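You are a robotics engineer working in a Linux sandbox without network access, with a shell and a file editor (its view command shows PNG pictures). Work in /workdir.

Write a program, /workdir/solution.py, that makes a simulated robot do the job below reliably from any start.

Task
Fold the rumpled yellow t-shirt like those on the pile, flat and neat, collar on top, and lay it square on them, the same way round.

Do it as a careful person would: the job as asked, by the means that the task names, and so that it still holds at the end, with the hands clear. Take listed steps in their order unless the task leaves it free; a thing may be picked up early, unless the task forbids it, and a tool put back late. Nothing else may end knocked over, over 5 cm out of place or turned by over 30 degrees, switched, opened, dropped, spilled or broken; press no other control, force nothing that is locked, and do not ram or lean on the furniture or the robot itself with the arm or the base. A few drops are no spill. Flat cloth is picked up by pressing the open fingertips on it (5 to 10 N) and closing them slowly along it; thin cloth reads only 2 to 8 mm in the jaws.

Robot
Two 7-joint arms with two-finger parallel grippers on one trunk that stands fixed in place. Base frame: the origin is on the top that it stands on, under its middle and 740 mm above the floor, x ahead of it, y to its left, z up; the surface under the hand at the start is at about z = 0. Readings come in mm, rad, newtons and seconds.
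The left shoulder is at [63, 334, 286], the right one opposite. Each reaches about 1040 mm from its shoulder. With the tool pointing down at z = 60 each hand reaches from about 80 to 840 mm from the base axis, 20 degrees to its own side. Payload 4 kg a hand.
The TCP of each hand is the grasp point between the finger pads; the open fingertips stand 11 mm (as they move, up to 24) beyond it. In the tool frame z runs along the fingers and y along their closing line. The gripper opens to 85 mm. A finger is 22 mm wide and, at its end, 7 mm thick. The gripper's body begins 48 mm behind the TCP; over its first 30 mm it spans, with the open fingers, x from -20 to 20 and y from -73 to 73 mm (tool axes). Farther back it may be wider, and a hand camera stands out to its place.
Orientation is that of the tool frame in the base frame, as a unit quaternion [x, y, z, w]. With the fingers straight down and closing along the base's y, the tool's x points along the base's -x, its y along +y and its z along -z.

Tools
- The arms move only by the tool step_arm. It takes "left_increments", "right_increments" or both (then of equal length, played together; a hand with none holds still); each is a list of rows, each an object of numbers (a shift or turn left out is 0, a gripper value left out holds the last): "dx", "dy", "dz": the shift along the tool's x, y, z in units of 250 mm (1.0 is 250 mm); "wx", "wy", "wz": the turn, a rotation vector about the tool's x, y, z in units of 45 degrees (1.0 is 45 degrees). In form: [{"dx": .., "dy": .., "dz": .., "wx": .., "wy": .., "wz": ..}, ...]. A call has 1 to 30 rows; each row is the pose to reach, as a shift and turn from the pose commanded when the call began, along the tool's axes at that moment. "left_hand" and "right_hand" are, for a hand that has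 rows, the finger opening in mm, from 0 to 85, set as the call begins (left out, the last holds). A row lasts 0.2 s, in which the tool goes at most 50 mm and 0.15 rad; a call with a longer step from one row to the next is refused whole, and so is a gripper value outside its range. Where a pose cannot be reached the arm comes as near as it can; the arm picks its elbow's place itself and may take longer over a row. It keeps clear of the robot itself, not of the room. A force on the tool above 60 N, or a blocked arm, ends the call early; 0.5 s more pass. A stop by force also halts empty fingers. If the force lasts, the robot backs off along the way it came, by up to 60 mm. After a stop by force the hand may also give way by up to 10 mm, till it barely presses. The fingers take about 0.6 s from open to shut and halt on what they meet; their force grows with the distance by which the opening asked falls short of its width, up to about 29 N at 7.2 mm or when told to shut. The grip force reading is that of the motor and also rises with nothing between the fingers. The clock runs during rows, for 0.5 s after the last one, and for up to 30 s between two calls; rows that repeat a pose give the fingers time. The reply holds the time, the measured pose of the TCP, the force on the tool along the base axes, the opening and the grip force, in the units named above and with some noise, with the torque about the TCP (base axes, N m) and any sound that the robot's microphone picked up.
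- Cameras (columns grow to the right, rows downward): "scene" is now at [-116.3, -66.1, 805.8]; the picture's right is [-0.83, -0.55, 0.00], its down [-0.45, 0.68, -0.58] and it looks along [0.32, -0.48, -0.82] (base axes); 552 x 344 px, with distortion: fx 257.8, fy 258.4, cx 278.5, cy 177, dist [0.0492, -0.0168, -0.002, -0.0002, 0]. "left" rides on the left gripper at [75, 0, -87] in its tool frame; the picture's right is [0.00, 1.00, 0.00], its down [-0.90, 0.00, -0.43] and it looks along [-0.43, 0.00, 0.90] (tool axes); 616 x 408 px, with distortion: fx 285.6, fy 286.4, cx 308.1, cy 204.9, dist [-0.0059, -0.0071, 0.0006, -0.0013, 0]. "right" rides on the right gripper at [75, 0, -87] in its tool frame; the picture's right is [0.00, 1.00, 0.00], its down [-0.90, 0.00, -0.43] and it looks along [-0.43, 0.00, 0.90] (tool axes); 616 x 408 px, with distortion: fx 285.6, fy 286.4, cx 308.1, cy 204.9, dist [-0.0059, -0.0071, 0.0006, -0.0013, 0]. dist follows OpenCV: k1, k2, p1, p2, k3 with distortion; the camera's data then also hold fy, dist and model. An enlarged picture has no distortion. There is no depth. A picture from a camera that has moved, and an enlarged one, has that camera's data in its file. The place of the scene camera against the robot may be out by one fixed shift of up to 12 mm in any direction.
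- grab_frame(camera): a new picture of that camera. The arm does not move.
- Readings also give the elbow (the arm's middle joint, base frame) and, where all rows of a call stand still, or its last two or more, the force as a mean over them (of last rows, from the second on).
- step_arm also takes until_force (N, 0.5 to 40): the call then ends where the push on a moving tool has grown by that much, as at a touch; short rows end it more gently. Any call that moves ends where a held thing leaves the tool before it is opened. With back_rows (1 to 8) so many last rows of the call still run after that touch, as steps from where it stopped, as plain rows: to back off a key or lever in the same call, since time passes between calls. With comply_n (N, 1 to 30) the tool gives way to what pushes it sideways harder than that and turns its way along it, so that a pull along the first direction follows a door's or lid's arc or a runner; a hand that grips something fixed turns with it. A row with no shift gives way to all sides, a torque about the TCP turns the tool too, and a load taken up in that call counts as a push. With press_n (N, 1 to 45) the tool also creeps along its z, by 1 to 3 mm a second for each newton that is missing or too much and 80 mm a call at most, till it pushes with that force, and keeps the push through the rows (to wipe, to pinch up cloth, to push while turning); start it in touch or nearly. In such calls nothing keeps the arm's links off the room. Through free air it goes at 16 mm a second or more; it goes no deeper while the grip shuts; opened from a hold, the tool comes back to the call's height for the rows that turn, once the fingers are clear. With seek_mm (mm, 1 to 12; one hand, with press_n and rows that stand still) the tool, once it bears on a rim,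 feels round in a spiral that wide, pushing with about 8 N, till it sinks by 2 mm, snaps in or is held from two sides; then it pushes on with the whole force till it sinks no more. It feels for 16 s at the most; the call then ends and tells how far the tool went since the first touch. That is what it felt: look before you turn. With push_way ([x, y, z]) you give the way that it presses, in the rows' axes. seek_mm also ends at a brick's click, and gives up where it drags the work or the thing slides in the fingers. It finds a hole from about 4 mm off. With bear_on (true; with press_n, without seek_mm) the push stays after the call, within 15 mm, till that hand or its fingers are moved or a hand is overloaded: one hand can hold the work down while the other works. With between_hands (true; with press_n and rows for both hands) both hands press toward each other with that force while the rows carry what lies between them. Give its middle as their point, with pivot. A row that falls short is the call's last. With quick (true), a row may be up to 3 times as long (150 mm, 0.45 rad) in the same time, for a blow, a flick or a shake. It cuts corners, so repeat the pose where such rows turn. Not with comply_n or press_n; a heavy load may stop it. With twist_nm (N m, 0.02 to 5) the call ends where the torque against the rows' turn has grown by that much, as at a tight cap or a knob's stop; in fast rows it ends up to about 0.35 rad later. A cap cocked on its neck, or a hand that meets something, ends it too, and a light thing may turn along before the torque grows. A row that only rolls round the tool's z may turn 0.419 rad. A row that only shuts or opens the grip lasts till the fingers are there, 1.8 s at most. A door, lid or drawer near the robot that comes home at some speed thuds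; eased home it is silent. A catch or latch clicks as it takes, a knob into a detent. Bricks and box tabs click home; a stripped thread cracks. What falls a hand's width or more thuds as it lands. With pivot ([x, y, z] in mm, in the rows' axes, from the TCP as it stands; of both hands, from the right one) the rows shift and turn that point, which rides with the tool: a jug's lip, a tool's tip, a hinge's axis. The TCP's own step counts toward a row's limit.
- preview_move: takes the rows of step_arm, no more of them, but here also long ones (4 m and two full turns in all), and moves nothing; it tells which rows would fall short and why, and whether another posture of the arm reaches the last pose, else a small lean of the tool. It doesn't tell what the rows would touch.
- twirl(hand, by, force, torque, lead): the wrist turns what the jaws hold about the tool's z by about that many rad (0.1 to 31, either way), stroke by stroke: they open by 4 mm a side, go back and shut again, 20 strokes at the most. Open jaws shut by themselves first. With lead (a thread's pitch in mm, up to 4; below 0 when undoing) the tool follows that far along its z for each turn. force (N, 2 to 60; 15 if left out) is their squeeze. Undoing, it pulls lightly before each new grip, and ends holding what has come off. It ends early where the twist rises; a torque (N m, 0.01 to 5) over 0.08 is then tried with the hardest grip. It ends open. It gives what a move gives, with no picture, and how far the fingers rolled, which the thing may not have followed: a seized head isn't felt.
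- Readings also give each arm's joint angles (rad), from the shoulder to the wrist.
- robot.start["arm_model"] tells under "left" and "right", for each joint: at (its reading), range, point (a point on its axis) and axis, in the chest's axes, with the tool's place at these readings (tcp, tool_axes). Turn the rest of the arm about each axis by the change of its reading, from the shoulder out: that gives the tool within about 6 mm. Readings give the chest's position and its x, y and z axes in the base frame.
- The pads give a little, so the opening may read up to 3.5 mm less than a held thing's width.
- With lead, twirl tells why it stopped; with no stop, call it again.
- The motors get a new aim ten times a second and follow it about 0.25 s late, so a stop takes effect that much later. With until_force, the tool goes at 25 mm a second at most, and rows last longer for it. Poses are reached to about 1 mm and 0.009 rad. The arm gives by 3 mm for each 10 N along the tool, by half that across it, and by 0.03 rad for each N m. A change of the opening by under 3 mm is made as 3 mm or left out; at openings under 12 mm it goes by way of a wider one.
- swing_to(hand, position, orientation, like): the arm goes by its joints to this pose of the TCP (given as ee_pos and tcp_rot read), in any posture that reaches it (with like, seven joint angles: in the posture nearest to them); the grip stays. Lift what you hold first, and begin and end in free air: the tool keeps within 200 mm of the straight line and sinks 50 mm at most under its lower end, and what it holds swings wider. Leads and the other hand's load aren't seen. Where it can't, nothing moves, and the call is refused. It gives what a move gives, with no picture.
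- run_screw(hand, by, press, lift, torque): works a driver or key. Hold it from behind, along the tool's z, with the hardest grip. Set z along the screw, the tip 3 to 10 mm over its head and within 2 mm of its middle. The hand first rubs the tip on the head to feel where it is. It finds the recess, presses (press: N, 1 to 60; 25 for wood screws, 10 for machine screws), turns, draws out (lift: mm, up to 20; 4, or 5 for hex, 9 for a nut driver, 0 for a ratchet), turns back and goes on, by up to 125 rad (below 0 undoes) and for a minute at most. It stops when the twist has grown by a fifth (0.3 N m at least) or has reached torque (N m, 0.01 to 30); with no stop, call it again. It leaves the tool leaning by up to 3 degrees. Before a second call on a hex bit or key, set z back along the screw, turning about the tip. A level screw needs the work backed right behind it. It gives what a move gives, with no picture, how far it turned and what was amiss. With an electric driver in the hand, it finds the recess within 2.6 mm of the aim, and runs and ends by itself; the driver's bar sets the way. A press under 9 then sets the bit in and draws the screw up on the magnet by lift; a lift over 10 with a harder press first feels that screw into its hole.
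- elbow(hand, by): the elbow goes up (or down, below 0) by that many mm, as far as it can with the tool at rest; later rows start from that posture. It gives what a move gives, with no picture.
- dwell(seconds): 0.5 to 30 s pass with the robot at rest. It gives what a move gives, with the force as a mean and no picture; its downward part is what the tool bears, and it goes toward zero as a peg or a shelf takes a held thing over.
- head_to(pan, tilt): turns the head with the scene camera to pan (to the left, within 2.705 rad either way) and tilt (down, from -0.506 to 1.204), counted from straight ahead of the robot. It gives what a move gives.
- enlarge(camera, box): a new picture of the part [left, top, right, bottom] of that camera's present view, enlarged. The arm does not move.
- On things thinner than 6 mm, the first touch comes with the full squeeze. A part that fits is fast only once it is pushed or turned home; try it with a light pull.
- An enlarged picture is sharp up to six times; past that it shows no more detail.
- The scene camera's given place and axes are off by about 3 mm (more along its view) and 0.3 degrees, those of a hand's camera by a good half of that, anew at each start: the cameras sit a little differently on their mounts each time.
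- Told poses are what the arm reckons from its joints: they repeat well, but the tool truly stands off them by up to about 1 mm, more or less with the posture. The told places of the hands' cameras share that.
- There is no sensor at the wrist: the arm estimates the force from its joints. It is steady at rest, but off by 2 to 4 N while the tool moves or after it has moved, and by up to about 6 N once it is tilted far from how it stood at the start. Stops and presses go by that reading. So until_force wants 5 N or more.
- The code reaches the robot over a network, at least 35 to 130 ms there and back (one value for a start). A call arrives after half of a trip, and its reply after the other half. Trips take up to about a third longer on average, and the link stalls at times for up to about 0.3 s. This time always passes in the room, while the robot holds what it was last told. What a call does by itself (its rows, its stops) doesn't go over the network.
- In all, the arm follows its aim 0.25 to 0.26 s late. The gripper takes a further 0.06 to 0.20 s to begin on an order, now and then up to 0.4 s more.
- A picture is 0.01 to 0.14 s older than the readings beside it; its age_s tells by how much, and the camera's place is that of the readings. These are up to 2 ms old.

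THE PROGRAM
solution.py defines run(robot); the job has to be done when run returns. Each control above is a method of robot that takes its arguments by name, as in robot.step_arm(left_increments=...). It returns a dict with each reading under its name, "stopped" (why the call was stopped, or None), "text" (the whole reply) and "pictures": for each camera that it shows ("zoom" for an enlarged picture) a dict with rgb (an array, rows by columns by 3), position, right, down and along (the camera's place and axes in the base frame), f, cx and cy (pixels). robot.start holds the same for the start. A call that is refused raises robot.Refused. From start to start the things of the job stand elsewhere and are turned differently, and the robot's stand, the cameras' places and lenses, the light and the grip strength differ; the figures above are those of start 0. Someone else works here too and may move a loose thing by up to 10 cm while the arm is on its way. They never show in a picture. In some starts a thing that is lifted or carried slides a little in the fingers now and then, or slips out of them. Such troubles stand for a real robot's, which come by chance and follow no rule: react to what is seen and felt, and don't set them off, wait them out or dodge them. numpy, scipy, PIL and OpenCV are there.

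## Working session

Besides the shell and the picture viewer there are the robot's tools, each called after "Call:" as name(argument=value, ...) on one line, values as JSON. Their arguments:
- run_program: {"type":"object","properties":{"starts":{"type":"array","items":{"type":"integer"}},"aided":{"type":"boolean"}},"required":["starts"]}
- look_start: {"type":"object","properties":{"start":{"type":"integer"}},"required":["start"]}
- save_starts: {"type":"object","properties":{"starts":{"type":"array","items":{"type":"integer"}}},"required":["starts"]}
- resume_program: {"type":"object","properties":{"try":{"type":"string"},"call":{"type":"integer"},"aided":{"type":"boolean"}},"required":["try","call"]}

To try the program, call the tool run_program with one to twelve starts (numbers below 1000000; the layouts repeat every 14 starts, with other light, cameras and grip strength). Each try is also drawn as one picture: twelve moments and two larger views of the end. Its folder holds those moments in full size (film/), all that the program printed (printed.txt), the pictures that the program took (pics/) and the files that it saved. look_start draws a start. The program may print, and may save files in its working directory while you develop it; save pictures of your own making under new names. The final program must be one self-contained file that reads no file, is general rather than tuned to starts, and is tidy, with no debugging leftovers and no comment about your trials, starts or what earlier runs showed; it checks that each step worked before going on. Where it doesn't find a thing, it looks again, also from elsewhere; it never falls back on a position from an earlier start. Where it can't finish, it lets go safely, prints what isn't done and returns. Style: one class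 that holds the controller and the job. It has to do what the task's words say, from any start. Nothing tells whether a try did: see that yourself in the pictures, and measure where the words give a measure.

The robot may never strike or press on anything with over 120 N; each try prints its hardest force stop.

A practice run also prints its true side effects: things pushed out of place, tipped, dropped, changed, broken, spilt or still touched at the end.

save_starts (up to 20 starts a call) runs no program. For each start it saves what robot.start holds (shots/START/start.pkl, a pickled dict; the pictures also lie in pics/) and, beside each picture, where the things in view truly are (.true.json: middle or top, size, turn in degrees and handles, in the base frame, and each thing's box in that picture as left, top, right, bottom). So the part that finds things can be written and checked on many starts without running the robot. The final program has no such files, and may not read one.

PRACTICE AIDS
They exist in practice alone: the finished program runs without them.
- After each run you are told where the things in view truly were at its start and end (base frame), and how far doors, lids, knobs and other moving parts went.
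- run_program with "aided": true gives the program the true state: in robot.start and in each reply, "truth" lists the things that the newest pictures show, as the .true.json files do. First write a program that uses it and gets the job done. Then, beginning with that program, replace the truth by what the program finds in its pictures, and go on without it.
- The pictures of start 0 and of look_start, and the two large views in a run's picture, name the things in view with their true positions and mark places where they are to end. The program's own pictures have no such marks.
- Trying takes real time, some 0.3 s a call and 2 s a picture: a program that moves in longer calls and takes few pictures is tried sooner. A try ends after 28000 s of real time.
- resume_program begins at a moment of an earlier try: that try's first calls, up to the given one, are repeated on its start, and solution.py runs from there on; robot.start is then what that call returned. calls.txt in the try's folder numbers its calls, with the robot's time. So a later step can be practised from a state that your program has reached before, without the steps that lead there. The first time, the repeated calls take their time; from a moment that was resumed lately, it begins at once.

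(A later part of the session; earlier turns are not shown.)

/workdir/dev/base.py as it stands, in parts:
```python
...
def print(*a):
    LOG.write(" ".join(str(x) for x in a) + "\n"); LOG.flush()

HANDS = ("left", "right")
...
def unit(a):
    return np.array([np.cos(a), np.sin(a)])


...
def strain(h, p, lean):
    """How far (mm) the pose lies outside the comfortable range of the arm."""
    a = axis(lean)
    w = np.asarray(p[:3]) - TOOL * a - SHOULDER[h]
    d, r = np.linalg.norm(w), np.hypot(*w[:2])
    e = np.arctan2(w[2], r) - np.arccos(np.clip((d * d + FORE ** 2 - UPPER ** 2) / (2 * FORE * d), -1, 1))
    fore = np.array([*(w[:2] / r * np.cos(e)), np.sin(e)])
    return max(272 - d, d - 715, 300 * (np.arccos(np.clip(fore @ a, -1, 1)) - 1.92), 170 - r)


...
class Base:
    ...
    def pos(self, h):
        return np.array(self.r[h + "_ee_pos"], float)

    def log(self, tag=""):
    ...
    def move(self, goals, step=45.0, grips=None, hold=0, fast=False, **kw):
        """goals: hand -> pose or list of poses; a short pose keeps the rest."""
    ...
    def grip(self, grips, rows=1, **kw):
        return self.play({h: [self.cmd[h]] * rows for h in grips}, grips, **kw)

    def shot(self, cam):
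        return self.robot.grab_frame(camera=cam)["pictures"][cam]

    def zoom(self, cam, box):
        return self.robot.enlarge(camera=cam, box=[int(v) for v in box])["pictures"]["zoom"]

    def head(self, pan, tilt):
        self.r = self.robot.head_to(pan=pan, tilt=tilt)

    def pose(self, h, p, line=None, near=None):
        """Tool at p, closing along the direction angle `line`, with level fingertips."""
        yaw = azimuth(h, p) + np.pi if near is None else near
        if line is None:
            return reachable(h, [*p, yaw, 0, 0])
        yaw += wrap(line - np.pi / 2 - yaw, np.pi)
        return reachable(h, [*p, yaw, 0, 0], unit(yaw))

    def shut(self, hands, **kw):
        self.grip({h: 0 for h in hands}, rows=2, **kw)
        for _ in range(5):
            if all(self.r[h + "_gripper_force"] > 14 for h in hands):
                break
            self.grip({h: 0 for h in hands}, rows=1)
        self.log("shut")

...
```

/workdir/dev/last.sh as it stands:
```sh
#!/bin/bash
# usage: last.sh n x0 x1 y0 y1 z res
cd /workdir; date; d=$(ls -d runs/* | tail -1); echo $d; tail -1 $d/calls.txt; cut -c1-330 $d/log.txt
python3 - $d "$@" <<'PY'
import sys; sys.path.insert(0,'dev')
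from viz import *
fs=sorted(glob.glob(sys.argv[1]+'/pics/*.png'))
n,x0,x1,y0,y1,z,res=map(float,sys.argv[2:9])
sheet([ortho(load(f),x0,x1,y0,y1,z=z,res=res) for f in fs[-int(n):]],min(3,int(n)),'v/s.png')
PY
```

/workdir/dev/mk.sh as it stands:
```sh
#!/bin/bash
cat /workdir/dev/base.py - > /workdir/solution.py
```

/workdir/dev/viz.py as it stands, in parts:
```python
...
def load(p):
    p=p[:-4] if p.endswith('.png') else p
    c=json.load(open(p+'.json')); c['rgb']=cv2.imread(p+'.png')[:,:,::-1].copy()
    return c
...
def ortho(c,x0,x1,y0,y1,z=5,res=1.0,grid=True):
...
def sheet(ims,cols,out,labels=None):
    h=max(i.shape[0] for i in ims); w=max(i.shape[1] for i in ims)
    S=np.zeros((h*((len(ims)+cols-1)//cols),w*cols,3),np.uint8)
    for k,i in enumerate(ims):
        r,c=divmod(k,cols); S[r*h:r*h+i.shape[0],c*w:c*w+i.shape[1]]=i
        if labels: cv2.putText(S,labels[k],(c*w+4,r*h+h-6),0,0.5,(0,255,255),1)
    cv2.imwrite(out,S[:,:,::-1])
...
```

View /workdir/v/s.png

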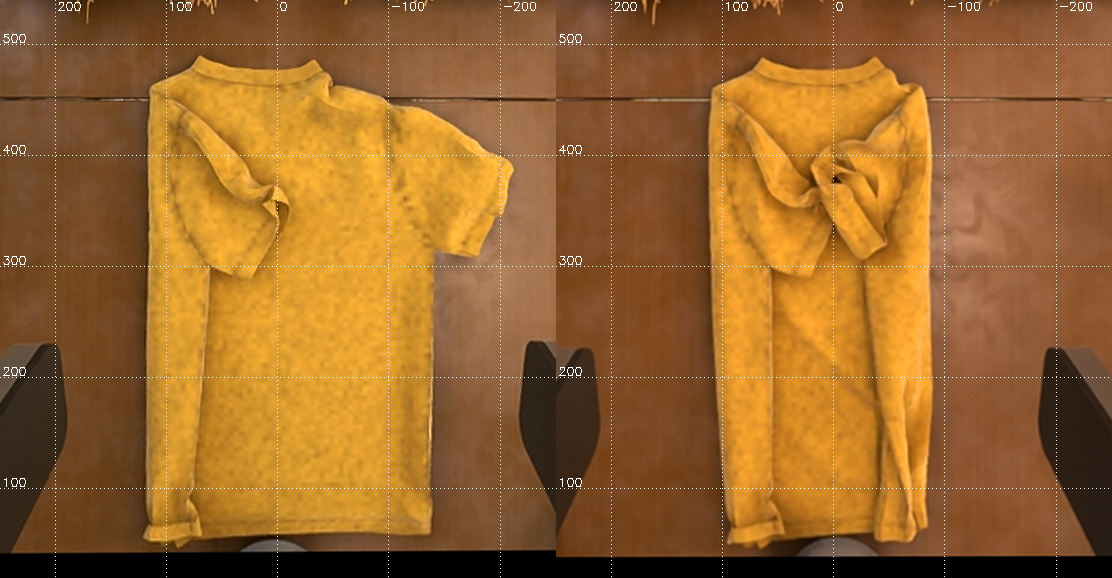

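```bash
cd /workdir; sed -i 's/max(272 - d/max(253 - d/' dev/base.py; dev/mk.sh <<'EOF'

def run(robot):
    b = Base(robot)
    pts = {"left": ([76, 82], 0), "right": ([76, -62], 0)}
    b.move({"left": [200, 130, 200, 1.5 * np.pi - np.pi * 0, 0, 0] if False else b.pose("left", [200, 130, 200], 0, near=1.5 * np.pi), "right": b.pose("right", [200, -130, 200], 0, near=0.5 * np.pi)}, fast=True, grips={"left": 26, "right": 26})
    print(b.cmd, b.r["left_joint angles"], b.r["right_joint angles"])
    b.move({h: [[*p, 100], [*p, 30]] for h, (p, a) in pts.items()})
    b.grip({h: 26 for h in pts}, rows=2, press_n=7)
    b.log("pressed")
    b.shut(pts, press_n=7)
    xf, r = 256, 180
    b.move({h: [[xf - 0.8 * r, p[1], 26 + 0.42 * r], [xf, p[1], 26 + 0.85 * r], [xf + 0.6 * r, p[1], 40 + 0.45 * r], [xf + r - 12, p[1], 45]] for h, (p, a) in pts.items()}, step=35)
    b.log("over")
    b.grip({h: 30 for h in pts})
    b.move({h: b.cmd[h] + [0, 0, 110, 0, 0, 0] for h in pts}, step=30)
    b.move({"left": b.pose("left", [250, 330, 350]), "right": [400, -20, 380, np.pi, 0.25, 0]}, fast=True, grips={"right": 85})
    b.zoom("right", [150, 20, 470, 330])
    b.log("look")
EOF
```

```text
(no output)
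```

Call:
resume_program(try="runs/012_start8", call=73, aided=true)

```text
start 8: the program ran to its end; ended at 162 s after 14 calls; force stops 0; side effects: none; picture: runs/013_start8/film.png
truly, at the start (base frame, mm): yellow t-shirt middle [404.0, -424.0, 26.0], its own corners (two of the hem, then the upper outer ends) [[386.0, -417.0, 1.0], [420.0, -475.0, 1.0], [442.0, -511.0, 5.0], [339.0, -350.0, 1.0]], the middle of its top edge [404.0, -539.0, 1.0], 24% lying open; heart practice frame middle [681.0, -186.0, 25.0], turned 90.0 degrees; folded yellow t-shirt middle [682.0, -485.0, 31.0], turned 1.0 degrees; folded yellow t-shirt middle [689.0, -474.0, 10.0], turned -1.0 degrees; leaf practice frame middle [678.0, 140.0, 25.0], turned 90.0 degrees
truly, at the end (base frame, mm): yellow t-shirt middle [354.0, 15.0, 14.0], its own corners (two of the hem, then the upper outer ends) [[413.0, -60.0, 28.0], [447.0, 67.0, 24.0], [379.0, 13.0, 18.0], [394.0, 12.0, 20.0]], the middle of its top edge [477.0, 22.0, 2.0], 30% lying open
```

```bash
/workdir/dev/last.sh 1 150 540 -200 200 15 0.6
```

```text
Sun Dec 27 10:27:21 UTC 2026
runs/013_start8
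87 161.8 s enlarge
{'left': array([200.        , 130.        , 200.        ,   4.71238898,
         0.        ,   0.        ]), 'right': array([ 200.        , -130.        ,  200.        ,    1.57079633,
          0.        ,    0.        ])} [2.274, 0.634, 1.976, 2.279, -0.621, 1.213, -1.538] [-2.114, 0.0, -2.976, 2.251, 0.0, 0.892, -2.433]
[139.8] pressed | l p=[78, 81, 28] F=[-1.8, -1.2, 7.0] w=26.0 g=0.1 | r p=[74, -63, 30] F=[1.2, 0.0, 6.4] w=26.5 g=0.5 
     truth [[60, -60, 5], [70, 60, 23], [371, 19, 21], [393, 10, 21]] [476, 20, 2] 0.55 35.0
[149.4] shut | l p=[79, 81, 28] F=[0.8, -1.0, 7.3] w=8.7 g=3.3 | r p=[74, -62, 30] F=[0.3, 2.8, 7.1] w=2.3 g=20.6 
     truth [[74, -58, 5], [73, 61, 19], [367, 19, 21], [389, 11, 21]] [473, 23, 2] 0.55 35.0
[155.8] over | l p=[423, 82, 43] F=[-2.6, -0.7, 2.7] w=2.3 g=15.2 | r p=[424, -62, 41] F=[0.7, 0.5, -0.4] w=2.3 g=20.7 
     truth [[423, -58, 16], [424, 62, 40], [381, 13, 17], [395, 11, 20]] [477, 22, 2] 0.3 56.0
[161.7] look | l p=[249, 330, 349] F=[-0.5, -1.2, -1.5] w=29.7 g=0.2 | r p=[402, -20, 375] F=[1.6, 2.2, -0.7] w=85.1 g=0.0 
     truth [[413, -60, 28], [447, 67, 24], [379, 13, 18], [394, 12, 20]] [477, 22, 2] 0.3 56.0
```

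View /workdir/v/s.png

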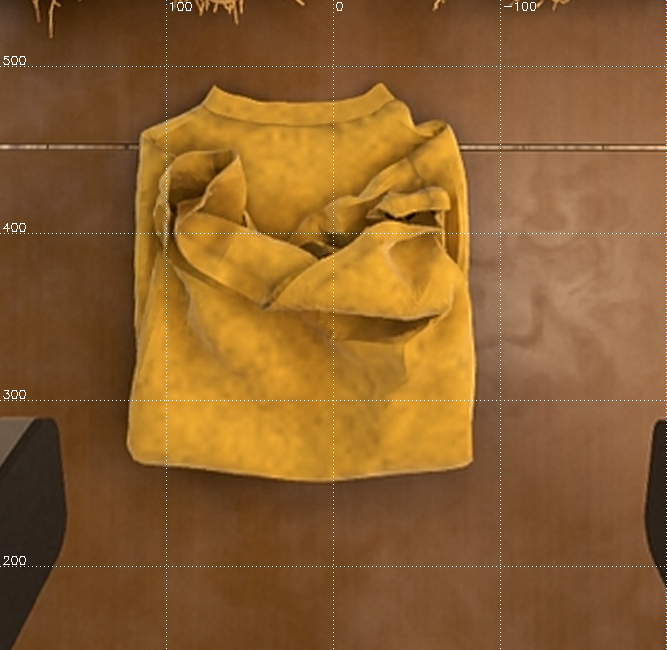

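```bash
cd /workdir; dev/mk.sh <<'EOF'

def run(robot):
    b = Base(robot)
    h = "right"
    yaw = 1.5 * np.pi
    b.move({"left": [330, 330, 200, np.pi / 2, 0, -0.9], h: [266, 18, 100, yaw, 0.12, 0]}, fast=True, grips={h: 42})
    b.move({h: [266, 18, 30]})
    b.grip({h: 42}, rows=2, press_n=7)
    b.log("pressed")
    b.shot("left")
    b.shut([h], press_n=7)
    b.shot("left")
    b.move({h: [[275, 18, 70]]}, step=30)
    b.shot("left")
    b.move({h: [[330, 18, 180], [400, 18, 290], [250, 18, 300]]}, hold=2)
    b.log("hang")
    b.shot("left"); b.zoom("scene", [160, 60, 400, 240])
    b.move({h: [[220, 18, 265], [440, 18, 40, yaw, -0.3, 0], [460, 18, 28, yaw, -0.3, 0]]}, step=35)
    b.log("laid")
    b.grip({h: 42})
    b.move({h: b.cmd[h] + [20, 0, 110, 0, 0, 0]}, step=30)
    b.move({"right": [400, -20, 380, np.pi, 0.25, 0]}, fast=True, grips={"right": 85})
    b.zoom("right", [150, 20, 470, 330])
    b.log("look")
EOF
```

```text
(no output)
```

Call:
resume_program(try="runs/013_start8", call=86, aided=true)

```text
start 8: the program ran to its end; ended at 182 s after 16 calls; force stops 0; side effects: none; picture: runs/014_start8/film.png
truly, at the start (base frame, mm): yellow t-shirt middle [404.0, -424.0, 26.0], its own corners (two of the hem, then the upper outer ends) [[386.0, -417.0, 1.0], [420.0, -475.0, 1.0], [442.0, -511.0, 5.0], [339.0, -350.0, 1.0]], the middle of its top edge [404.0, -539.0, 1.0], 24% lying open; heart practice frame middle [681.0, -186.0, 25.0], turned 90.0 degrees; folded yellow t-shirt middle [682.0, -485.0, 31.0], turned 1.0 degrees; folded yellow t-shirt middle [689.0, -474.0, 10.0], turned -1.0 degrees; leaf practice frame middle [678.0, 140.0, 25.0], turned 90.0 degrees
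truly, at the end (base frame, mm): yellow t-shirt middle [356.0, 16.0, 19.0], its own corners (two of the hem, then the upper outer ends) [[334.0, -5.0, 2.0], [305.0, 64.0, 2.0], [343.0, 10.0, 9.0], [294.0, -71.0, 1.0]], the middle of its top edge [273.0, 8.0, 2.0], 28% lying open; leaf practice frame middle [678.0, 140.0, 25.0], turned 90.0 degrees
```

```bash
cd /workdir; grep -v truth runs/014_start8/log.txt; python3 dev/viz.py 3 0.9 'runs/014_start8/pics/*_left.png' 'runs/014_start8/pics/*_zoom.png'
```

```text
[166.6] pressed | l p=[330, 329, 200] F=[-0.1, -0.1, 1.3] w=29.7 g=0.0 | r p=[268, 19, 25] F=[0.8, 0.6, 1.2] w=42.1 g=0.1 
[168.2] shut | l p=[330, 329, 200] F=[0.0, -0.2, 1.2] w=29.7 g=0.0 | r p=[269, 19, 27] F=[1.8, 1.1, 6.4] w=3.9 g=21.8 
[172.3] hang | l p=[330, 329, 200] F=[0.0, -0.2, 1.4] w=29.7 g=0.0 | r p=[250, 18, 297] F=[0.6, 0.7, -0.3] w=3.9 g=21.8 
[175.5] laid | l p=[331, 329, 200] F=[0.0, -0.1, 1.3] w=29.7 g=0.1 | r p=[459, 18, 26] F=[-0.6, 1.8, 6.3] w=4.4 g=23.0 
[181.6] look | l p=[330, 329, 200] F=[-0.2, -0.2, 1.4] w=29.7 g=0.0 | r p=[400, -20, 376] F=[0.5, 0.7, -0.2] w=85.1 g=0.0 
```

View /workdir/v/s.png

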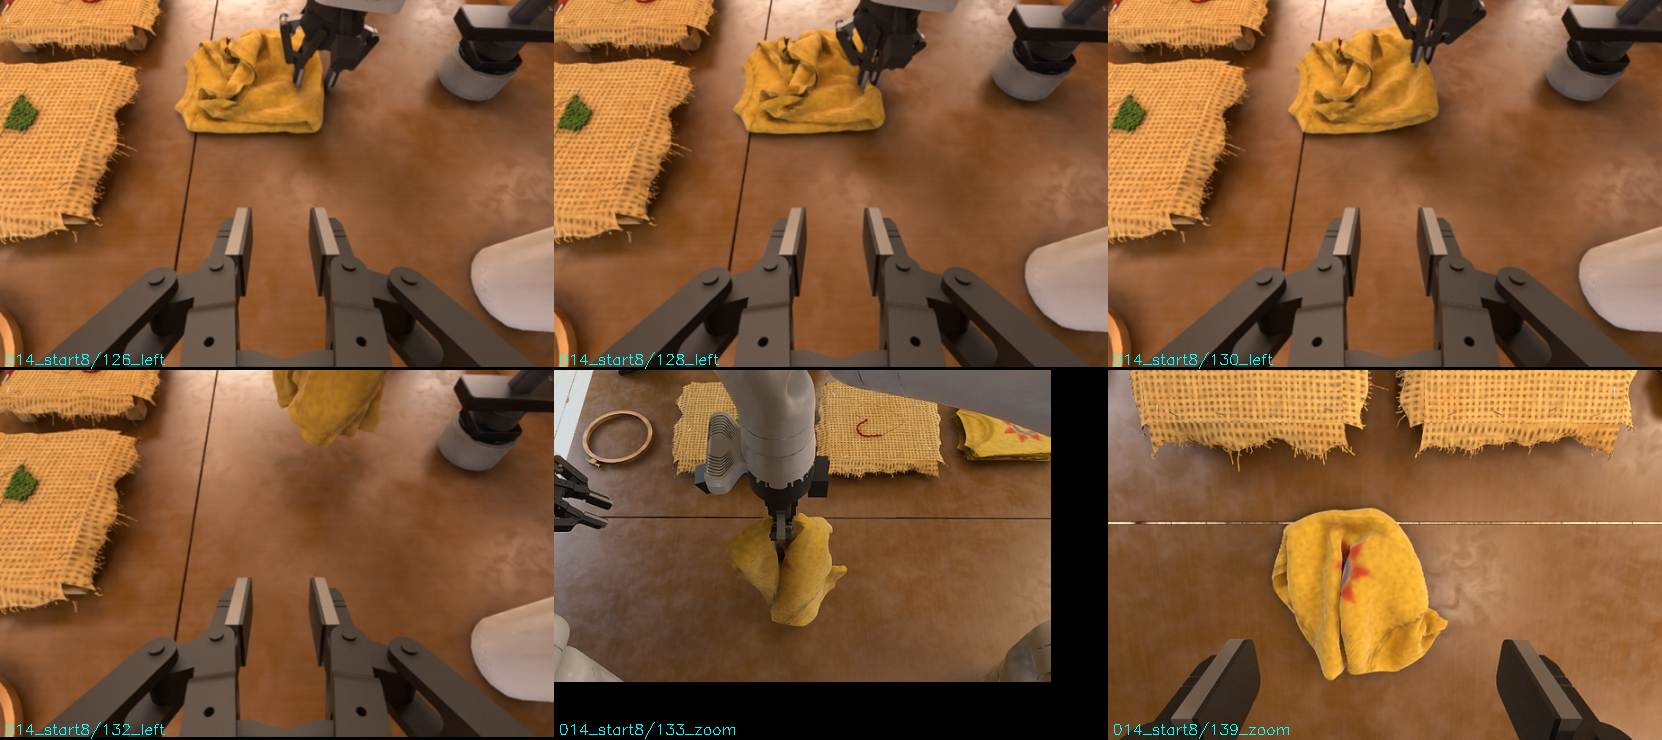

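```bash
cd /workdir; dev/mk.sh <<'EOF'

def run(robot):
    b = Base(robot)
    b.head(-0.25, 1.0)
    b.move({"left": [274, 130, 150, 1.5 * np.pi, 0, 0], "right": [274, -100, 150, 0.5 * np.pi, 0, 0]}, fast=True, grips={"left": 44, "right": 44})
    b.move({"left": [[272, 107, 80, 1.5 * np.pi, 0.12, 0], [272, 107, 28]], "right": [[272, -69, 80, 0.5 * np.pi, 0.12, 0], [272, -69, 28]]})
    b.grip({h: 44 for h in HANDS}, rows=3, press_n=8)
    b.log("pressed")
    b.shut(HANDS, press_n=8)
    def both(c, z, a, w=88, lean=0):
        n = unit(a + np.pi / 2) * w
        return [*(c + n), z, 1.5 * np.pi + a, *(lean * unit(a))], [*(c - n), z, 0.5 * np.pi + a, *(lean * unit(a))]
    def go(ws, **kw):
        b.move({"left": [w[0] for w in ws], "right": [w[1] for w in ws]}, **kw)
    a = -1.0
    end = np.array([340, -150.0])
    go([both(np.array([285, 19]), 80, 0), both(np.array([400, 19]), 270, 0), both(np.array([350, 19]), 300, 0)], hold=1)
    b.zoom("scene", [130, 60, 370, 240])
    go([both(end - 245 * unit(a), 300, a)], hold=2)
    b.log("hang")
    b.zoom("scene", [130, 60, 370, 240])
    go([both(end - 235 * unit(a), 255, a), both(end - 15 * unit(a), 45, a), both(end, 30, a)], step=35)
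    b.log("laid")
    corner = b.pos("left")[:2]
    b.grip({h: 40 for h in HANDS})
    b.move({h: b.cmd[h] + [0, 0, 110, 0, 0, 0] for h in HANDS}, step=30)
    b.move({"left": b.pose("left", [330, 200, 350]), "right": b.pose("right", [300, -250, 250])}, fast=True)
    b.move({"right": [380, -80, 380, np.pi, 0.25, 0]}, fast=True, grips={"right": 85})
    b.zoom("right", [150, 20, 470, 330])
    b.log("look")
    print(corner)
EOF
```

```text
(no output)
```

Call:
resume_program(try="runs/013_start8", call=86, aided=true)

```text
start 8: the program ran to its end; ended at 187 s after 15 calls; force stops 0; side effects: none; picture: runs/015_start8/film.png
truly, at the start (base frame, mm): yellow t-shirt middle [404.0, -424.0, 26.0], its own corners (two of the hem, then the upper outer ends) [[386.0, -417.0, 1.0], [420.0, -475.0, 1.0], [442.0, -511.0, 5.0], [339.0, -350.0, 1.0]], the middle of its top edge [404.0, -539.0, 1.0], 24% lying open; heart practice frame middle [681.0, -186.0, 25.0], turned 90.0 degrees; folded yellow t-shirt middle [682.0, -485.0, 31.0], turned 1.0 degrees; folded yellow t-shirt middle [689.0, -474.0, 10.0], turned -1.0 degrees; leaf practice frame middle [678.0, 140.0, 25.0], turned 90.0 degrees
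truly, at the end (base frame, mm): yellow t-shirt middle [297.0, -93.0, 15.0], its own corners (two of the hem, then the upper outer ends) [[196.0, -98.0, 2.0], [356.0, 11.0, 3.0], [280.0, -74.0, 11.0], [271.0, -62.0, 1.0]], the middle of its top edge [238.0, 16.0, 2.0], 32% lying open
```

```bash
cd /workdir; dev/last.sh 1 100 500 -250 150 15 0.8; python3 - <<'EOF'
import sys; sys.path.insert(0,'dev')
from viz import *
fs=sorted(glob.glob('runs/015_start8/pics/*zoom.png'))
sheet([load(f)['rgb'] for f in fs[-3:-1]]+[ortho(load(fs[-1]),100,500,-250,150,z=15,res=0.8)],3,'v/s.png')
EOF
```

```text
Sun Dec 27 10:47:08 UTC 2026
runs/015_start8
101 187.1 s enlarge
[168.4] pressed | l p=[272, 106, 27] F=[-0.7, -1.6, 4.1] w=44.9 g=0.4 | r p=[274, -68, 26] F=[-0.2, 1.4, 4.9] w=43.9 g=0.3 
     truth [[414, -61, 30], [447, 68, 22], [379, 14, 18], [394, 12, 20]] [477, 22, 2] 0.3 56.0
[170.4] shut | l p=[274, 105, 31] F=[1.8, -0.8, 11.3] w=7.1 g=22.5 | r p=[276, -68, 30] F=[0.8, 2.0, 9.7] w=7.6 g=17.3 
     truth [[402, -61, 31], [436, 72, 23], [370, 15, 19], [386, 12, 20]] [468, 22, 2] 0.28 56.0
[175.7] hang | l p=[281, 103, 296] F=[-1.3, -2.2, -0.7] w=6.9 g=21.6 | r p=[133, 8, 297] F=[1.5, 1.8, -0.4] w=7.1 g=15.7 
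     truth [[143, -8, 117], [295, 84, 104], [206, 36, 166], [207, 37, 142]] [208, 63, 65] 0.11 299.0
[179.2] laid | l p=[413, -103, 32] F=[-3.0, 0.4, 11.4] w=6.9 g=21.9 | r p=[264, -197, 31] F=[-0.1, 4.0, 14.4] w=7.6 g=16.6 
     truth [[198, -101, 2], [357, 11, 4], [282, -77, 13], [273, -65, 2]] [239, 11, 2] 0.3 36.0
[187.1] look | l p=[329, 199, 347] F=[0.2, -0.5, 0.1] w=39.6 g=0.0 | r p=[380, -80, 376] F=[1.4, 1.4, -0.3] w=85.1 g=0.1 
     truth [[196, -98, 2], [356, 11, 3], [280, -74, 11], [271, -62, 1]] [238, 16, 2] 0.32 39.0
[ 412.7 -103.3]
```

View /workdir/v/s.png

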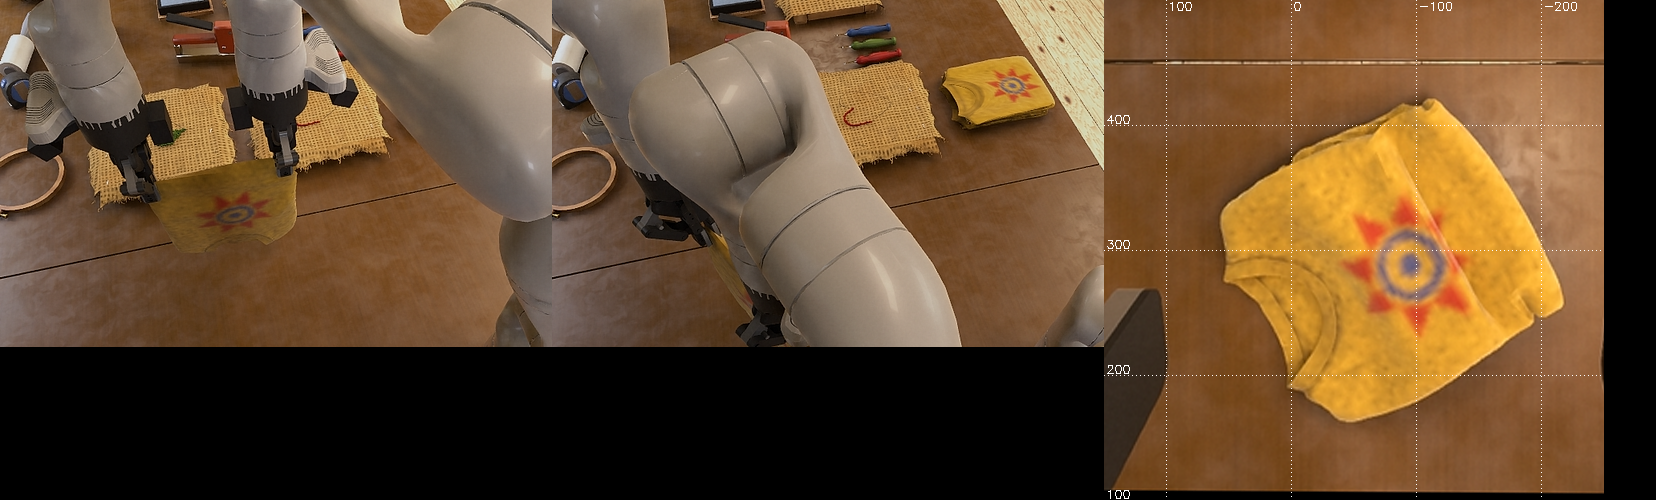

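```bash
cd /workdir; ls; ls dev runs; cat dev/base.py; cat dev/mk.sh dev/last.sh; cat dev/viz.py
```

```text
dev
pics
runs
shots
solution.py
start0
v
dev:
base.py
last.sh
mk.sh
viz.py

runs:
002_start1
003_start0
004_start0
004_start2
004_start4
004_start8
005_start8
006_start8
007_start8
008_start8
009_start0
009_start11
009_start2
009_start4
009_start5
009_start7
010_start8
011_start8
012_start8
013_start8
014_start8
015_start8
import time
import numpy as np
import cv2
from scipy.spatial.transform import Rotation as Rot
LOG = open("log.txt", "w")
def print(*a):
    LOG.write(" ".join(str(x) for x in a) + "\n"); LOG.flush()

HANDS = ("left", "right")
SHOULDER = {"left": np.array([60, 330, 286.0]), "right": np.array([60, -330, 286.0])}
UPPER, FORE, TOOL = 420.8, 314.3, 309.5
DOWN = Rot.from_quat([0, 1, 0, 0])


def unit(a):
    return np.array([np.cos(a), np.sin(a)])


def wrap(a, period=2 * np.pi):
    return (a + period / 2) % period - period / 2


def rotation(q):
    """q = x, y, z, yaw, lean x, lean y; the fingers lean toward the lean vector."""
    return Rot.from_rotvec([q[5], -q[4], 0]) * Rot.from_rotvec([0, 0, q[3]]) * DOWN


def axis(lean):
    t = np.hypot(*lean)
    return np.array([*(np.asarray(lean) * np.sinc(t / np.pi)), -np.cos(t)])


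def strain(h, p, lean):
    """How far (mm) the pose lies outside the comfortable range of the arm."""
    a = axis(lean)
    w = np.asarray(p[:3]) - TOOL * a - SHOULDER[h]
    d, r = np.linalg.norm(w), np.hypot(*w[:2])
    e = np.arctan2(w[2], r) - np.arccos(np.clip((d * d + FORE ** 2 - UPPER ** 2) / (2 * FORE * d), -1, 1))
    fore = np.array([*(w[:2] / r * np.cos(e)), np.sin(e)])
    return max(253 - d, d - 715, 300 * (np.arccos(np.clip(fore @ a, -1, 1)) - 1.92), 170 - r)


def azimuth(h, p):
    return np.arctan2(p[1] - SHOULDER[h][1], p[0] - SHOULDER[h][0])


def reachable(h, q, way=None):
    """The pose, leaned along `way` (else toward or from the shoulder) just enough to be in reach."""
    q = np.array(q, float)
    way = unit(azimuth(h, q)) if way is None else way
    tries = [q[4:] + s * t * way for t in np.arange(0, 1.3, 0.01) for s in (1, -1)]
    best = None
    for lean in tries:
        s = strain(h, q, lean)
        if best is None or s < best[0]:
            best = (s, lean)
        if s <= 0:
            break
    q[4:] = best[1]
    return q


class Base:
    def __init__(self, robot):
        self.robot = robot
        self.r = robot.start
        self.cmd = {}
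        if "time" not in self.r:
            self.r = robot.dwell(seconds=0.5)
        self.sync()

    def sync(self, hands=HANDS):
        for h in hands:
            rot = Rot.from_quat(self.r[h + "_tcp_rot"])
            a = rot.apply([0, 0, 1])
            lean = a[:2] / np.sinc(np.arccos(np.clip(-a[2], -1, 1)) / np.pi)
            yaw = (Rot.from_rotvec([lean[1], -lean[0], 0]).inv() * rot * DOWN.inv()).as_rotvec()[2]
            near = self.cmd[h][3] if h in self.cmd else azimuth(h, self.pos(h)) + np.pi + self.r[h + "_joint angles"][6] * (-1 if h == "left" else 1)
            self.cmd[h] = np.array([*self.pos(h), near + wrap(yaw - near), *lean])

    def pos(self, h):
        return np.array(self.r[h + "_ee_pos"], float)

    def log(self, tag=""):
        r = self.r
        print(f"[{r['time']:.1f}] {tag}", *(f"| {h[0]} p={np.round(r[h+'_ee_pos']).astype(int).tolist()} F={r[h+'_ft_force']} w={r[h+'_width']} g={r[h+'_gripper_force']}" for h in HANDS), r["stopped"] or "")
        if r.get("truth"):
            try:
                o = self.truth()
                print("     truth", np.array(o["own_corners"], int).tolist(), np.array(o["neck"], int).tolist(), o["lies_open"], o["top_z"])
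            except StopIteration:
                pass

    def truth(self, name="yellow t-shirt"):
        t = self.r["truth"]
        t = t["things"] if isinstance(t, dict) else t
        return next(o for o in t if o["name"] == name)

    def play(self, paths, grips=None, **kw):
        n = len(next(iter(paths.values())))
        for i in range(0, n, 30):
            args = dict(kw)
            for h, path in paths.items():
                back = rotation(self.cmd[h]).inv()
                args[h + "_increments"] = [dict(zip(("dx", "dy", "dz", "wx", "wy", "wz"), map(float, (
                    *back.apply(q[:3] - self.cmd[h][:3]) / 250, *(back * rotation(q)).as_rotvec() / (np.pi / 4))))) for q in path[i:i + 30]]
                if grips and h in grips:
                    args[h + "_hand"] = float(grips[h])
            self.r = self.robot.step_arm(**args)
            note = [l for l in self.r["text"].split("\n") if not l.startswith(("left_", "right_", "time", "chest", "head", "left joints", "right joints", "stops so far"))]
            if note:
                print("   note:", note)
                if "meet" in str(note) or "blocked" in str(note):
                    raise SystemExit
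            for h, path in paths.items():
                self.cmd[h] = path[i:i + 30][-1].copy()
                if self.r["stopped"] or note or "press_n" in kw:
                    self.sync([h])
            if self.r["stopped"]:
                break
        return self.r

    def move(self, goals, step=45.0, grips=None, hold=0, fast=False, **kw):
        """goals: hand -> pose or list of poses; a short pose keeps the rest."""
        turn = 0.14
        if fast:
            step, turn, kw["quick"] = 130, 0.4, True
        goals = {h: g if np.ndim(g[0]) else [g] for h, g in goals.items()}
        paths = {h: [] for h in goals}
        at = {h: self.cmd[h] for h in goals}
        for k in range(len(next(iter(goals.values())))):
            to = {h: np.array([*g[k], *at[h][len(g[k]):]], float) for h, g in goals.items()}
            n = int(max(max(np.linalg.norm((to[h] - at[h])[:3]) / step, np.linalg.norm((to[h] - at[h])[3:]) / turn) for h in goals)) + 1
            while True:
                seg = {h: [at[h]] + [reachable(h, at[h] + (to[h] - at[h]) * i / n) for i in range(1, n + 1)] for h in goals}
                if n > 80 or all(np.linalg.norm(np.diff(s, axis=0)[:, 3:], axis=1).max() < turn * 1.05 for s in seg.values()):
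                    break
                n += 1
            for h in goals:
                paths[h] += seg[h][1:]
                at[h] = seg[h][-1]
        for h in goals:
            paths[h] += [paths[h][-1]] * hold
        return self.play(paths, grips, **kw)

    def grip(self, grips, rows=1, **kw):
        return self.play({h: [self.cmd[h]] * rows for h in grips}, grips, **kw)

    def shot(self, cam):
        return self.robot.grab_frame(camera=cam)["pictures"][cam]

    def zoom(self, cam, box):
        return self.robot.enlarge(camera=cam, box=[int(v) for v in box])["pictures"]["zoom"]

    def head(self, pan, tilt):
        self.r = self.robot.head_to(pan=pan, tilt=tilt)

    def pose(self, h, p, line=None, near=None):
        """Tool at p, closing along the direction angle `line`, with level fingertips."""
        yaw = azimuth(h, p) + np.pi if near is None else near
        if line is None:
            return reachable(h, [*p, yaw, 0, 0])
        yaw += wrap(line - np.pi / 2 - yaw, np.pi)
        return reachable(h, [*p, yaw, 0, 0], unit(yaw))

    def shut(self, hands, **kw):
        self.grip({h: 0 for h in hands}, rows=2, **kw)
        for _ in range(5):
            if all(self.r[h + "_gripper_force"] > 14 for h in hands):
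                break
            self.grip({h: 0 for h in hands}, rows=1)
        self.log("shut")

    def pinch(self, pts, width=35, press=7):
        """pts: hand -> (xy, line angle)"""
        goal = {h: self.pose(h, [*xy, 28], a) for h, (xy, a) in pts.items()}
        self.move({h: q + [0, 0, 70, 0, 0, 0] for h, q in goal.items()}, grips={h: width for h in pts}, fast=True)
        self.move(goal, step=35)
        self.grip({h: width for h in pts}, rows=2, press_n=press)
        self.log("pressed")
        self.shut(pts, press_n=press)
#!/bin/bash
cat /workdir/dev/base.py - > /workdir/solution.py
#!/bin/bash
# usage: last.sh n x0 x1 y0 y1 z res
cd /workdir; date; d=$(ls -d runs/* | tail -1); echo $d; tail -1 $d/calls.txt; cut -c1-330 $d/log.txt
python3 - $d "$@" <<'PY'
import sys; sys.path.insert(0,'dev')
from viz import *
fs=sorted(glob.glob(sys.argv[1]+'/pics/*.png'))
n,x0,x1,y0,y1,z,res=map(float,sys.argv[2:9])
sheet([ortho(load(f),x0,x1,y0,y1,z=z,res=res) for f in fs[-int(n):]],min(3,int(n)),'v/s.png')
PY
import json, sys, glob, os, numpy as np, cv2
def load(p):
    p=p[:-4] if p.endswith('.png') else p
    c=json.load(open(p+'.json')); c['rgb']=cv2.imread(p+'.png')[:,:,::-1].copy()
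    return c
def project(c,P):
    R=np.array([c['right'],c['down'],c['along']],float)
    q=(np.asarray(P,float)-np.array(c['position']))@R.T
    z=np.maximum(q[...,2],1e-3)
    x,y=q[...,0]/z,q[...,1]/z
    k1,k2,p1,p2,k3=c.get('dist',[0]*5)
    r2=np.minimum(x*x+y*y,2.5); g=1+k1*r2+k2*r2*r2+k3*r2**3
    xd=x*g+2*p1*x*y+p2*(r2+2*x*x); yd=y*g+p1*(r2+2*y*y)+2*p2*x*y
    return np.stack([c['f']*xd+c['cx'],c.get('fy',c['f'])*yd+c['cy']],-1)
def ortho(c,x0,x1,y0,y1,z=5,res=1.0,grid=True):
    xs=np.arange(x1,x0,-res); ys=np.arange(y1,y0,-res)
    X,Y=np.meshgrid(xs,ys,indexing='ij')
    uv=project(c,np.stack([X,Y,np.full_like(X,z)],-1)).astype(np.float32)
    im=cv2.remap(c['rgb'],uv[...,0],uv[...,1],cv2.INTER_CUBIC)
    if grid:
        for x in range(int(np.ceil(x0/100))*100,int(x1),100):
            r=int((x1-x)/res); im[r:r+1,::4]=255; cv2.putText(im,str(x),(2,r-2),0,0.4,(255,255,255))
        for y in range(int(np.ceil(y0/100))*100,int(y1),100):
            r=int((y1-y)/res); im[::4,r:r+1]=255; cv2.putText(im,str(y),(r+2,10),0,0.4,(255,255,255))
    return im
def sheet(ims,cols,out,labels=None):
    h=max(i.shape[0] for i in ims); w=max(i.shape[1] for i in ims)
    S=np.zeros((h*((len(ims)+cols-1)//cols),w*cols,3),np.uint8)
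    for k,i in enumerate(ims):
        r,c=divmod(k,cols); S[r*h:r*h+i.shape[0],c*w:c*w+i.shape[1]]=i
        if labels: cv2.putText(S,labels[k],(c*w+4,r*h+h-6),0,0.5,(0,255,255),1)
    cv2.imwrite(out,S[:,:,::-1])
if __name__=='__main__':
    fs=sorted(f for d in sys.argv[3:] for f in glob.glob(d))
    sc=float(sys.argv[2])
    sheet([cv2.resize(cv2.imread(f)[:,:,::-1],None,fx=sc,fy=sc,interpolation=cv2.INTER_AREA) for f in fs],int(sys.argv[1]),'/workdir/v/s.png',[f.replace('runs/','').replace('pics/','')[:-4] for f in fs])
```

```bash
cd /workdir; cat solution.py | tail -50; ls runs/015_start8 runs/015_start8/pics; tail -20 runs/015_start8/calls.txt; cat runs/015_start8/log.txt | cut -c1-300
```

```text
        yaw += wrap(line - np.pi / 2 - yaw, np.pi)
        return reachable(h, [*p, yaw, 0, 0], unit(yaw))

    def shut(self, hands, **kw):
        self.grip({h: 0 for h in hands}, rows=2, **kw)
        for _ in range(5):
            if all(self.r[h + "_gripper_force"] > 14 for h in hands):
                break
            self.grip({h: 0 for h in hands}, rows=1)
        self.log("shut")

    def pinch(self, pts, width=35, press=7):
        """pts: hand -> (xy, line angle)"""
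        goal = {h: self.pose(h, [*xy, 28], a) for h, (xy, a) in pts.items()}
        self.move({h: q + [0, 0, 70, 0, 0, 0] for h, q in goal.items()}, grips={h: width for h in pts}, fast=True)
        self.move(goal, step=35)
        self.grip({h: width for h in pts}, rows=2, press_n=press)
        self.log("pressed")
        self.shut(pts, press_n=press)

def run(robot):
    b = Base(robot)
    b.head(-0.25, 1.0)
    b.move({"left": [274, 130, 150, 1.5 * np.pi, 0, 0], "right": [274, -100, 150, 0.5 * np.pi, 0, 0]}, fast=True, grips={"left": 44, "right": 44})
    b.move({"left": [[272, 107, 80, 1.5 * np.pi, 0.12, 0], [272, 107, 28]], "right": [[272, -69, 80, 0.5 * np.pi, 0.12, 0], [272, -69, 28]]})
    b.grip({h: 44 for h in HANDS}, rows=3, press_n=8)
    b.log("pressed")
    b.shut(HANDS, press_n=8)
    def both(c, z, a, w=88, lean=0):
        n = unit(a + np.pi / 2) * w
        return [*(c + n), z, 1.5 * np.pi + a, *(lean * unit(a))], [*(c - n), z, 0.5 * np.pi + a, *(lean * unit(a))]
    def go(ws, **kw):
        b.move({"left": [w[0] for w in ws], "right": [w[1] for w in ws]}, **kw)
    a = -1.0
    end = np.array([340, -150.0])
    go([both(np.array([285, 19]), 80, 0), both(np.array([400, 19]), 270, 0), both(np.array([350, 19]), 300, 0)], hold=1)
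    b.zoom("scene", [130, 60, 370, 240])
    go([both(end - 245 * unit(a), 300, a)], hold=2)
    b.log("hang")
    b.zoom("scene", [130, 60, 370, 240])
    go([both(end - 235 * unit(a), 255, a), both(end - 15 * unit(a), 45, a), both(end, 30, a)], step=35)
    b.log("laid")
    corner = b.pos("left")[:2]
    b.grip({h: 40 for h in HANDS})
    b.move({h: b.cmd[h] + [0, 0, 110, 0, 0, 0] for h in HANDS}, step=30)
    b.move({"left": b.pose("left", [330, 200, 350]), "right": b.pose("right", [300, -250, 250])}, fast=True)
    b.move({"right": [380, -80, 380, np.pi, 0.25, 0]}, fast=True, grips={"right": 85})
    b.zoom("right", [150, 20, 470, 330])
    b.log("look")
    print(corner)
runs/015_start8:
calls.txt
film
film.png
log.txt
pics
printed.txt
solution.py

runs/015_start8/pics:
130_zoom.json
130_zoom.png
132_zoom.json
132_zoom.png
139_zoom.json
139_zoom.png
82 149.4 s step_arm
83 155.8 s step_arm
84 157.0 s step_arm
85 159.1 s step_arm
86 161.7 s step_arm
87 162.9 s head_to
88 165.9 s step_arm
89 167.3 s step_arm
90 168.4 s step_arm
91 170.4 s step_arm
92 173.0 s step_arm
93 173.1 s enlarge
94 175.7 s step_arm
95 175.7 s enlarge
96 179.2 s step_arm
97 181.8 s step_arm
98 183.2 s step_arm
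99 185.9 s step_arm
100 187.1 s step_arm
101 187.1 s enlarge
[168.4] pressed | l p=[272, 106, 27] F=[-0.7, -1.6, 4.1] w=44.9 g=0.4 | r p=[274, -68, 26] F=[-0.2, 1.4, 4.9] w=43.9 g=0.3 
     truth [[414, -61, 30], [447, 68, 22], [379, 14, 18], [394, 12, 20]] [477, 22, 2] 0.3 56.0
[170.4] shut | l p=[274, 105, 31] F=[1.8, -0.8, 11.3] w=7.1 g=22.5 | r p=[276, -68, 30] F=[0.8, 2.0, 9.7] w=7.6 g=17.3 
     truth [[402, -61, 31], [436, 72, 23], [370, 15, 19], [386, 12, 20]] [468, 22, 2] 0.28 56.0
[175.7] hang | l p=[281, 103, 296] F=[-1.3, -2.2, -0.7] w=6.9 g=21.6 | r p=[133, 8, 297] F=[1.5, 1.8, -0.4] w=7.1 g=15.7 
     truth [[143, -8, 117], [295, 84, 104], [206, 36, 166], [207, 37, 142]] [208, 63, 65] 0.11 299.0
[179.2] laid | l p=[413, -103, 32] F=[-3.0, 0.4, 11.4] w=6.9 g=21.9 | r p=[264, -197, 31] F=[-0.1, 4.0, 14.4] w=7.6 g=16.6 
     truth [[198, -101, 2], [357, 11, 4], [282, -77, 13], [273, -65, 2]] [239, 11, 2] 0.3 36.0
[187.1] look | l p=[329, 199, 347] F=[0.2, -0.5, 0.1] w=39.6 g=0.0 | r p=[380, -80, 376] F=[1.4, 1.4, -0.3] w=85.1 g=0.1 
     truth [[196, -98, 2], [356, 11, 3], [280, -74, 11], [271, -62, 1]] [238, 16, 2] 0.32 39.0
[ 412.7 -103.3]
```

View /workdir/start0/pics/000_scene.png

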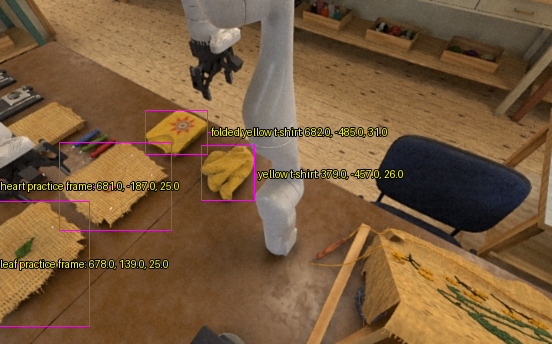

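```bash
cd /workdir; python3 - <<'E'
import sys; sys.path.insert(0,'dev')
from viz import *
a=load('runs/015_start8/pics/139_zoom.png')
ims=[ortho(a,100,550,-320,130,z=15,res=0.7)]
fs=sorted(glob.glob('runs/009_start0/pics/*.png'))
print(fs)
sheet(ims,1,'v/s.png')
sheet([cv2.resize(load(f)['rgb'],(460,300)) for f in fs],3,'v/t.png',fs)
E
```

```text
['runs/009_start0/pics/000_left.png', 'runs/009_start0/pics/000_right.png', 'runs/009_start0/pics/000_scene.png', 'runs/009_start0/pics/004_left.png', 'runs/009_start0/pics/005_right.png', 'runs/009_start0/pics/008_scene.png', 'runs/009_start0/pics/010_scene.png', 'runs/009_start0/pics/012_scene.png', 'runs/009_start0/pics/014_right.png', 'runs/009_start0/pics/016_right.png']
```

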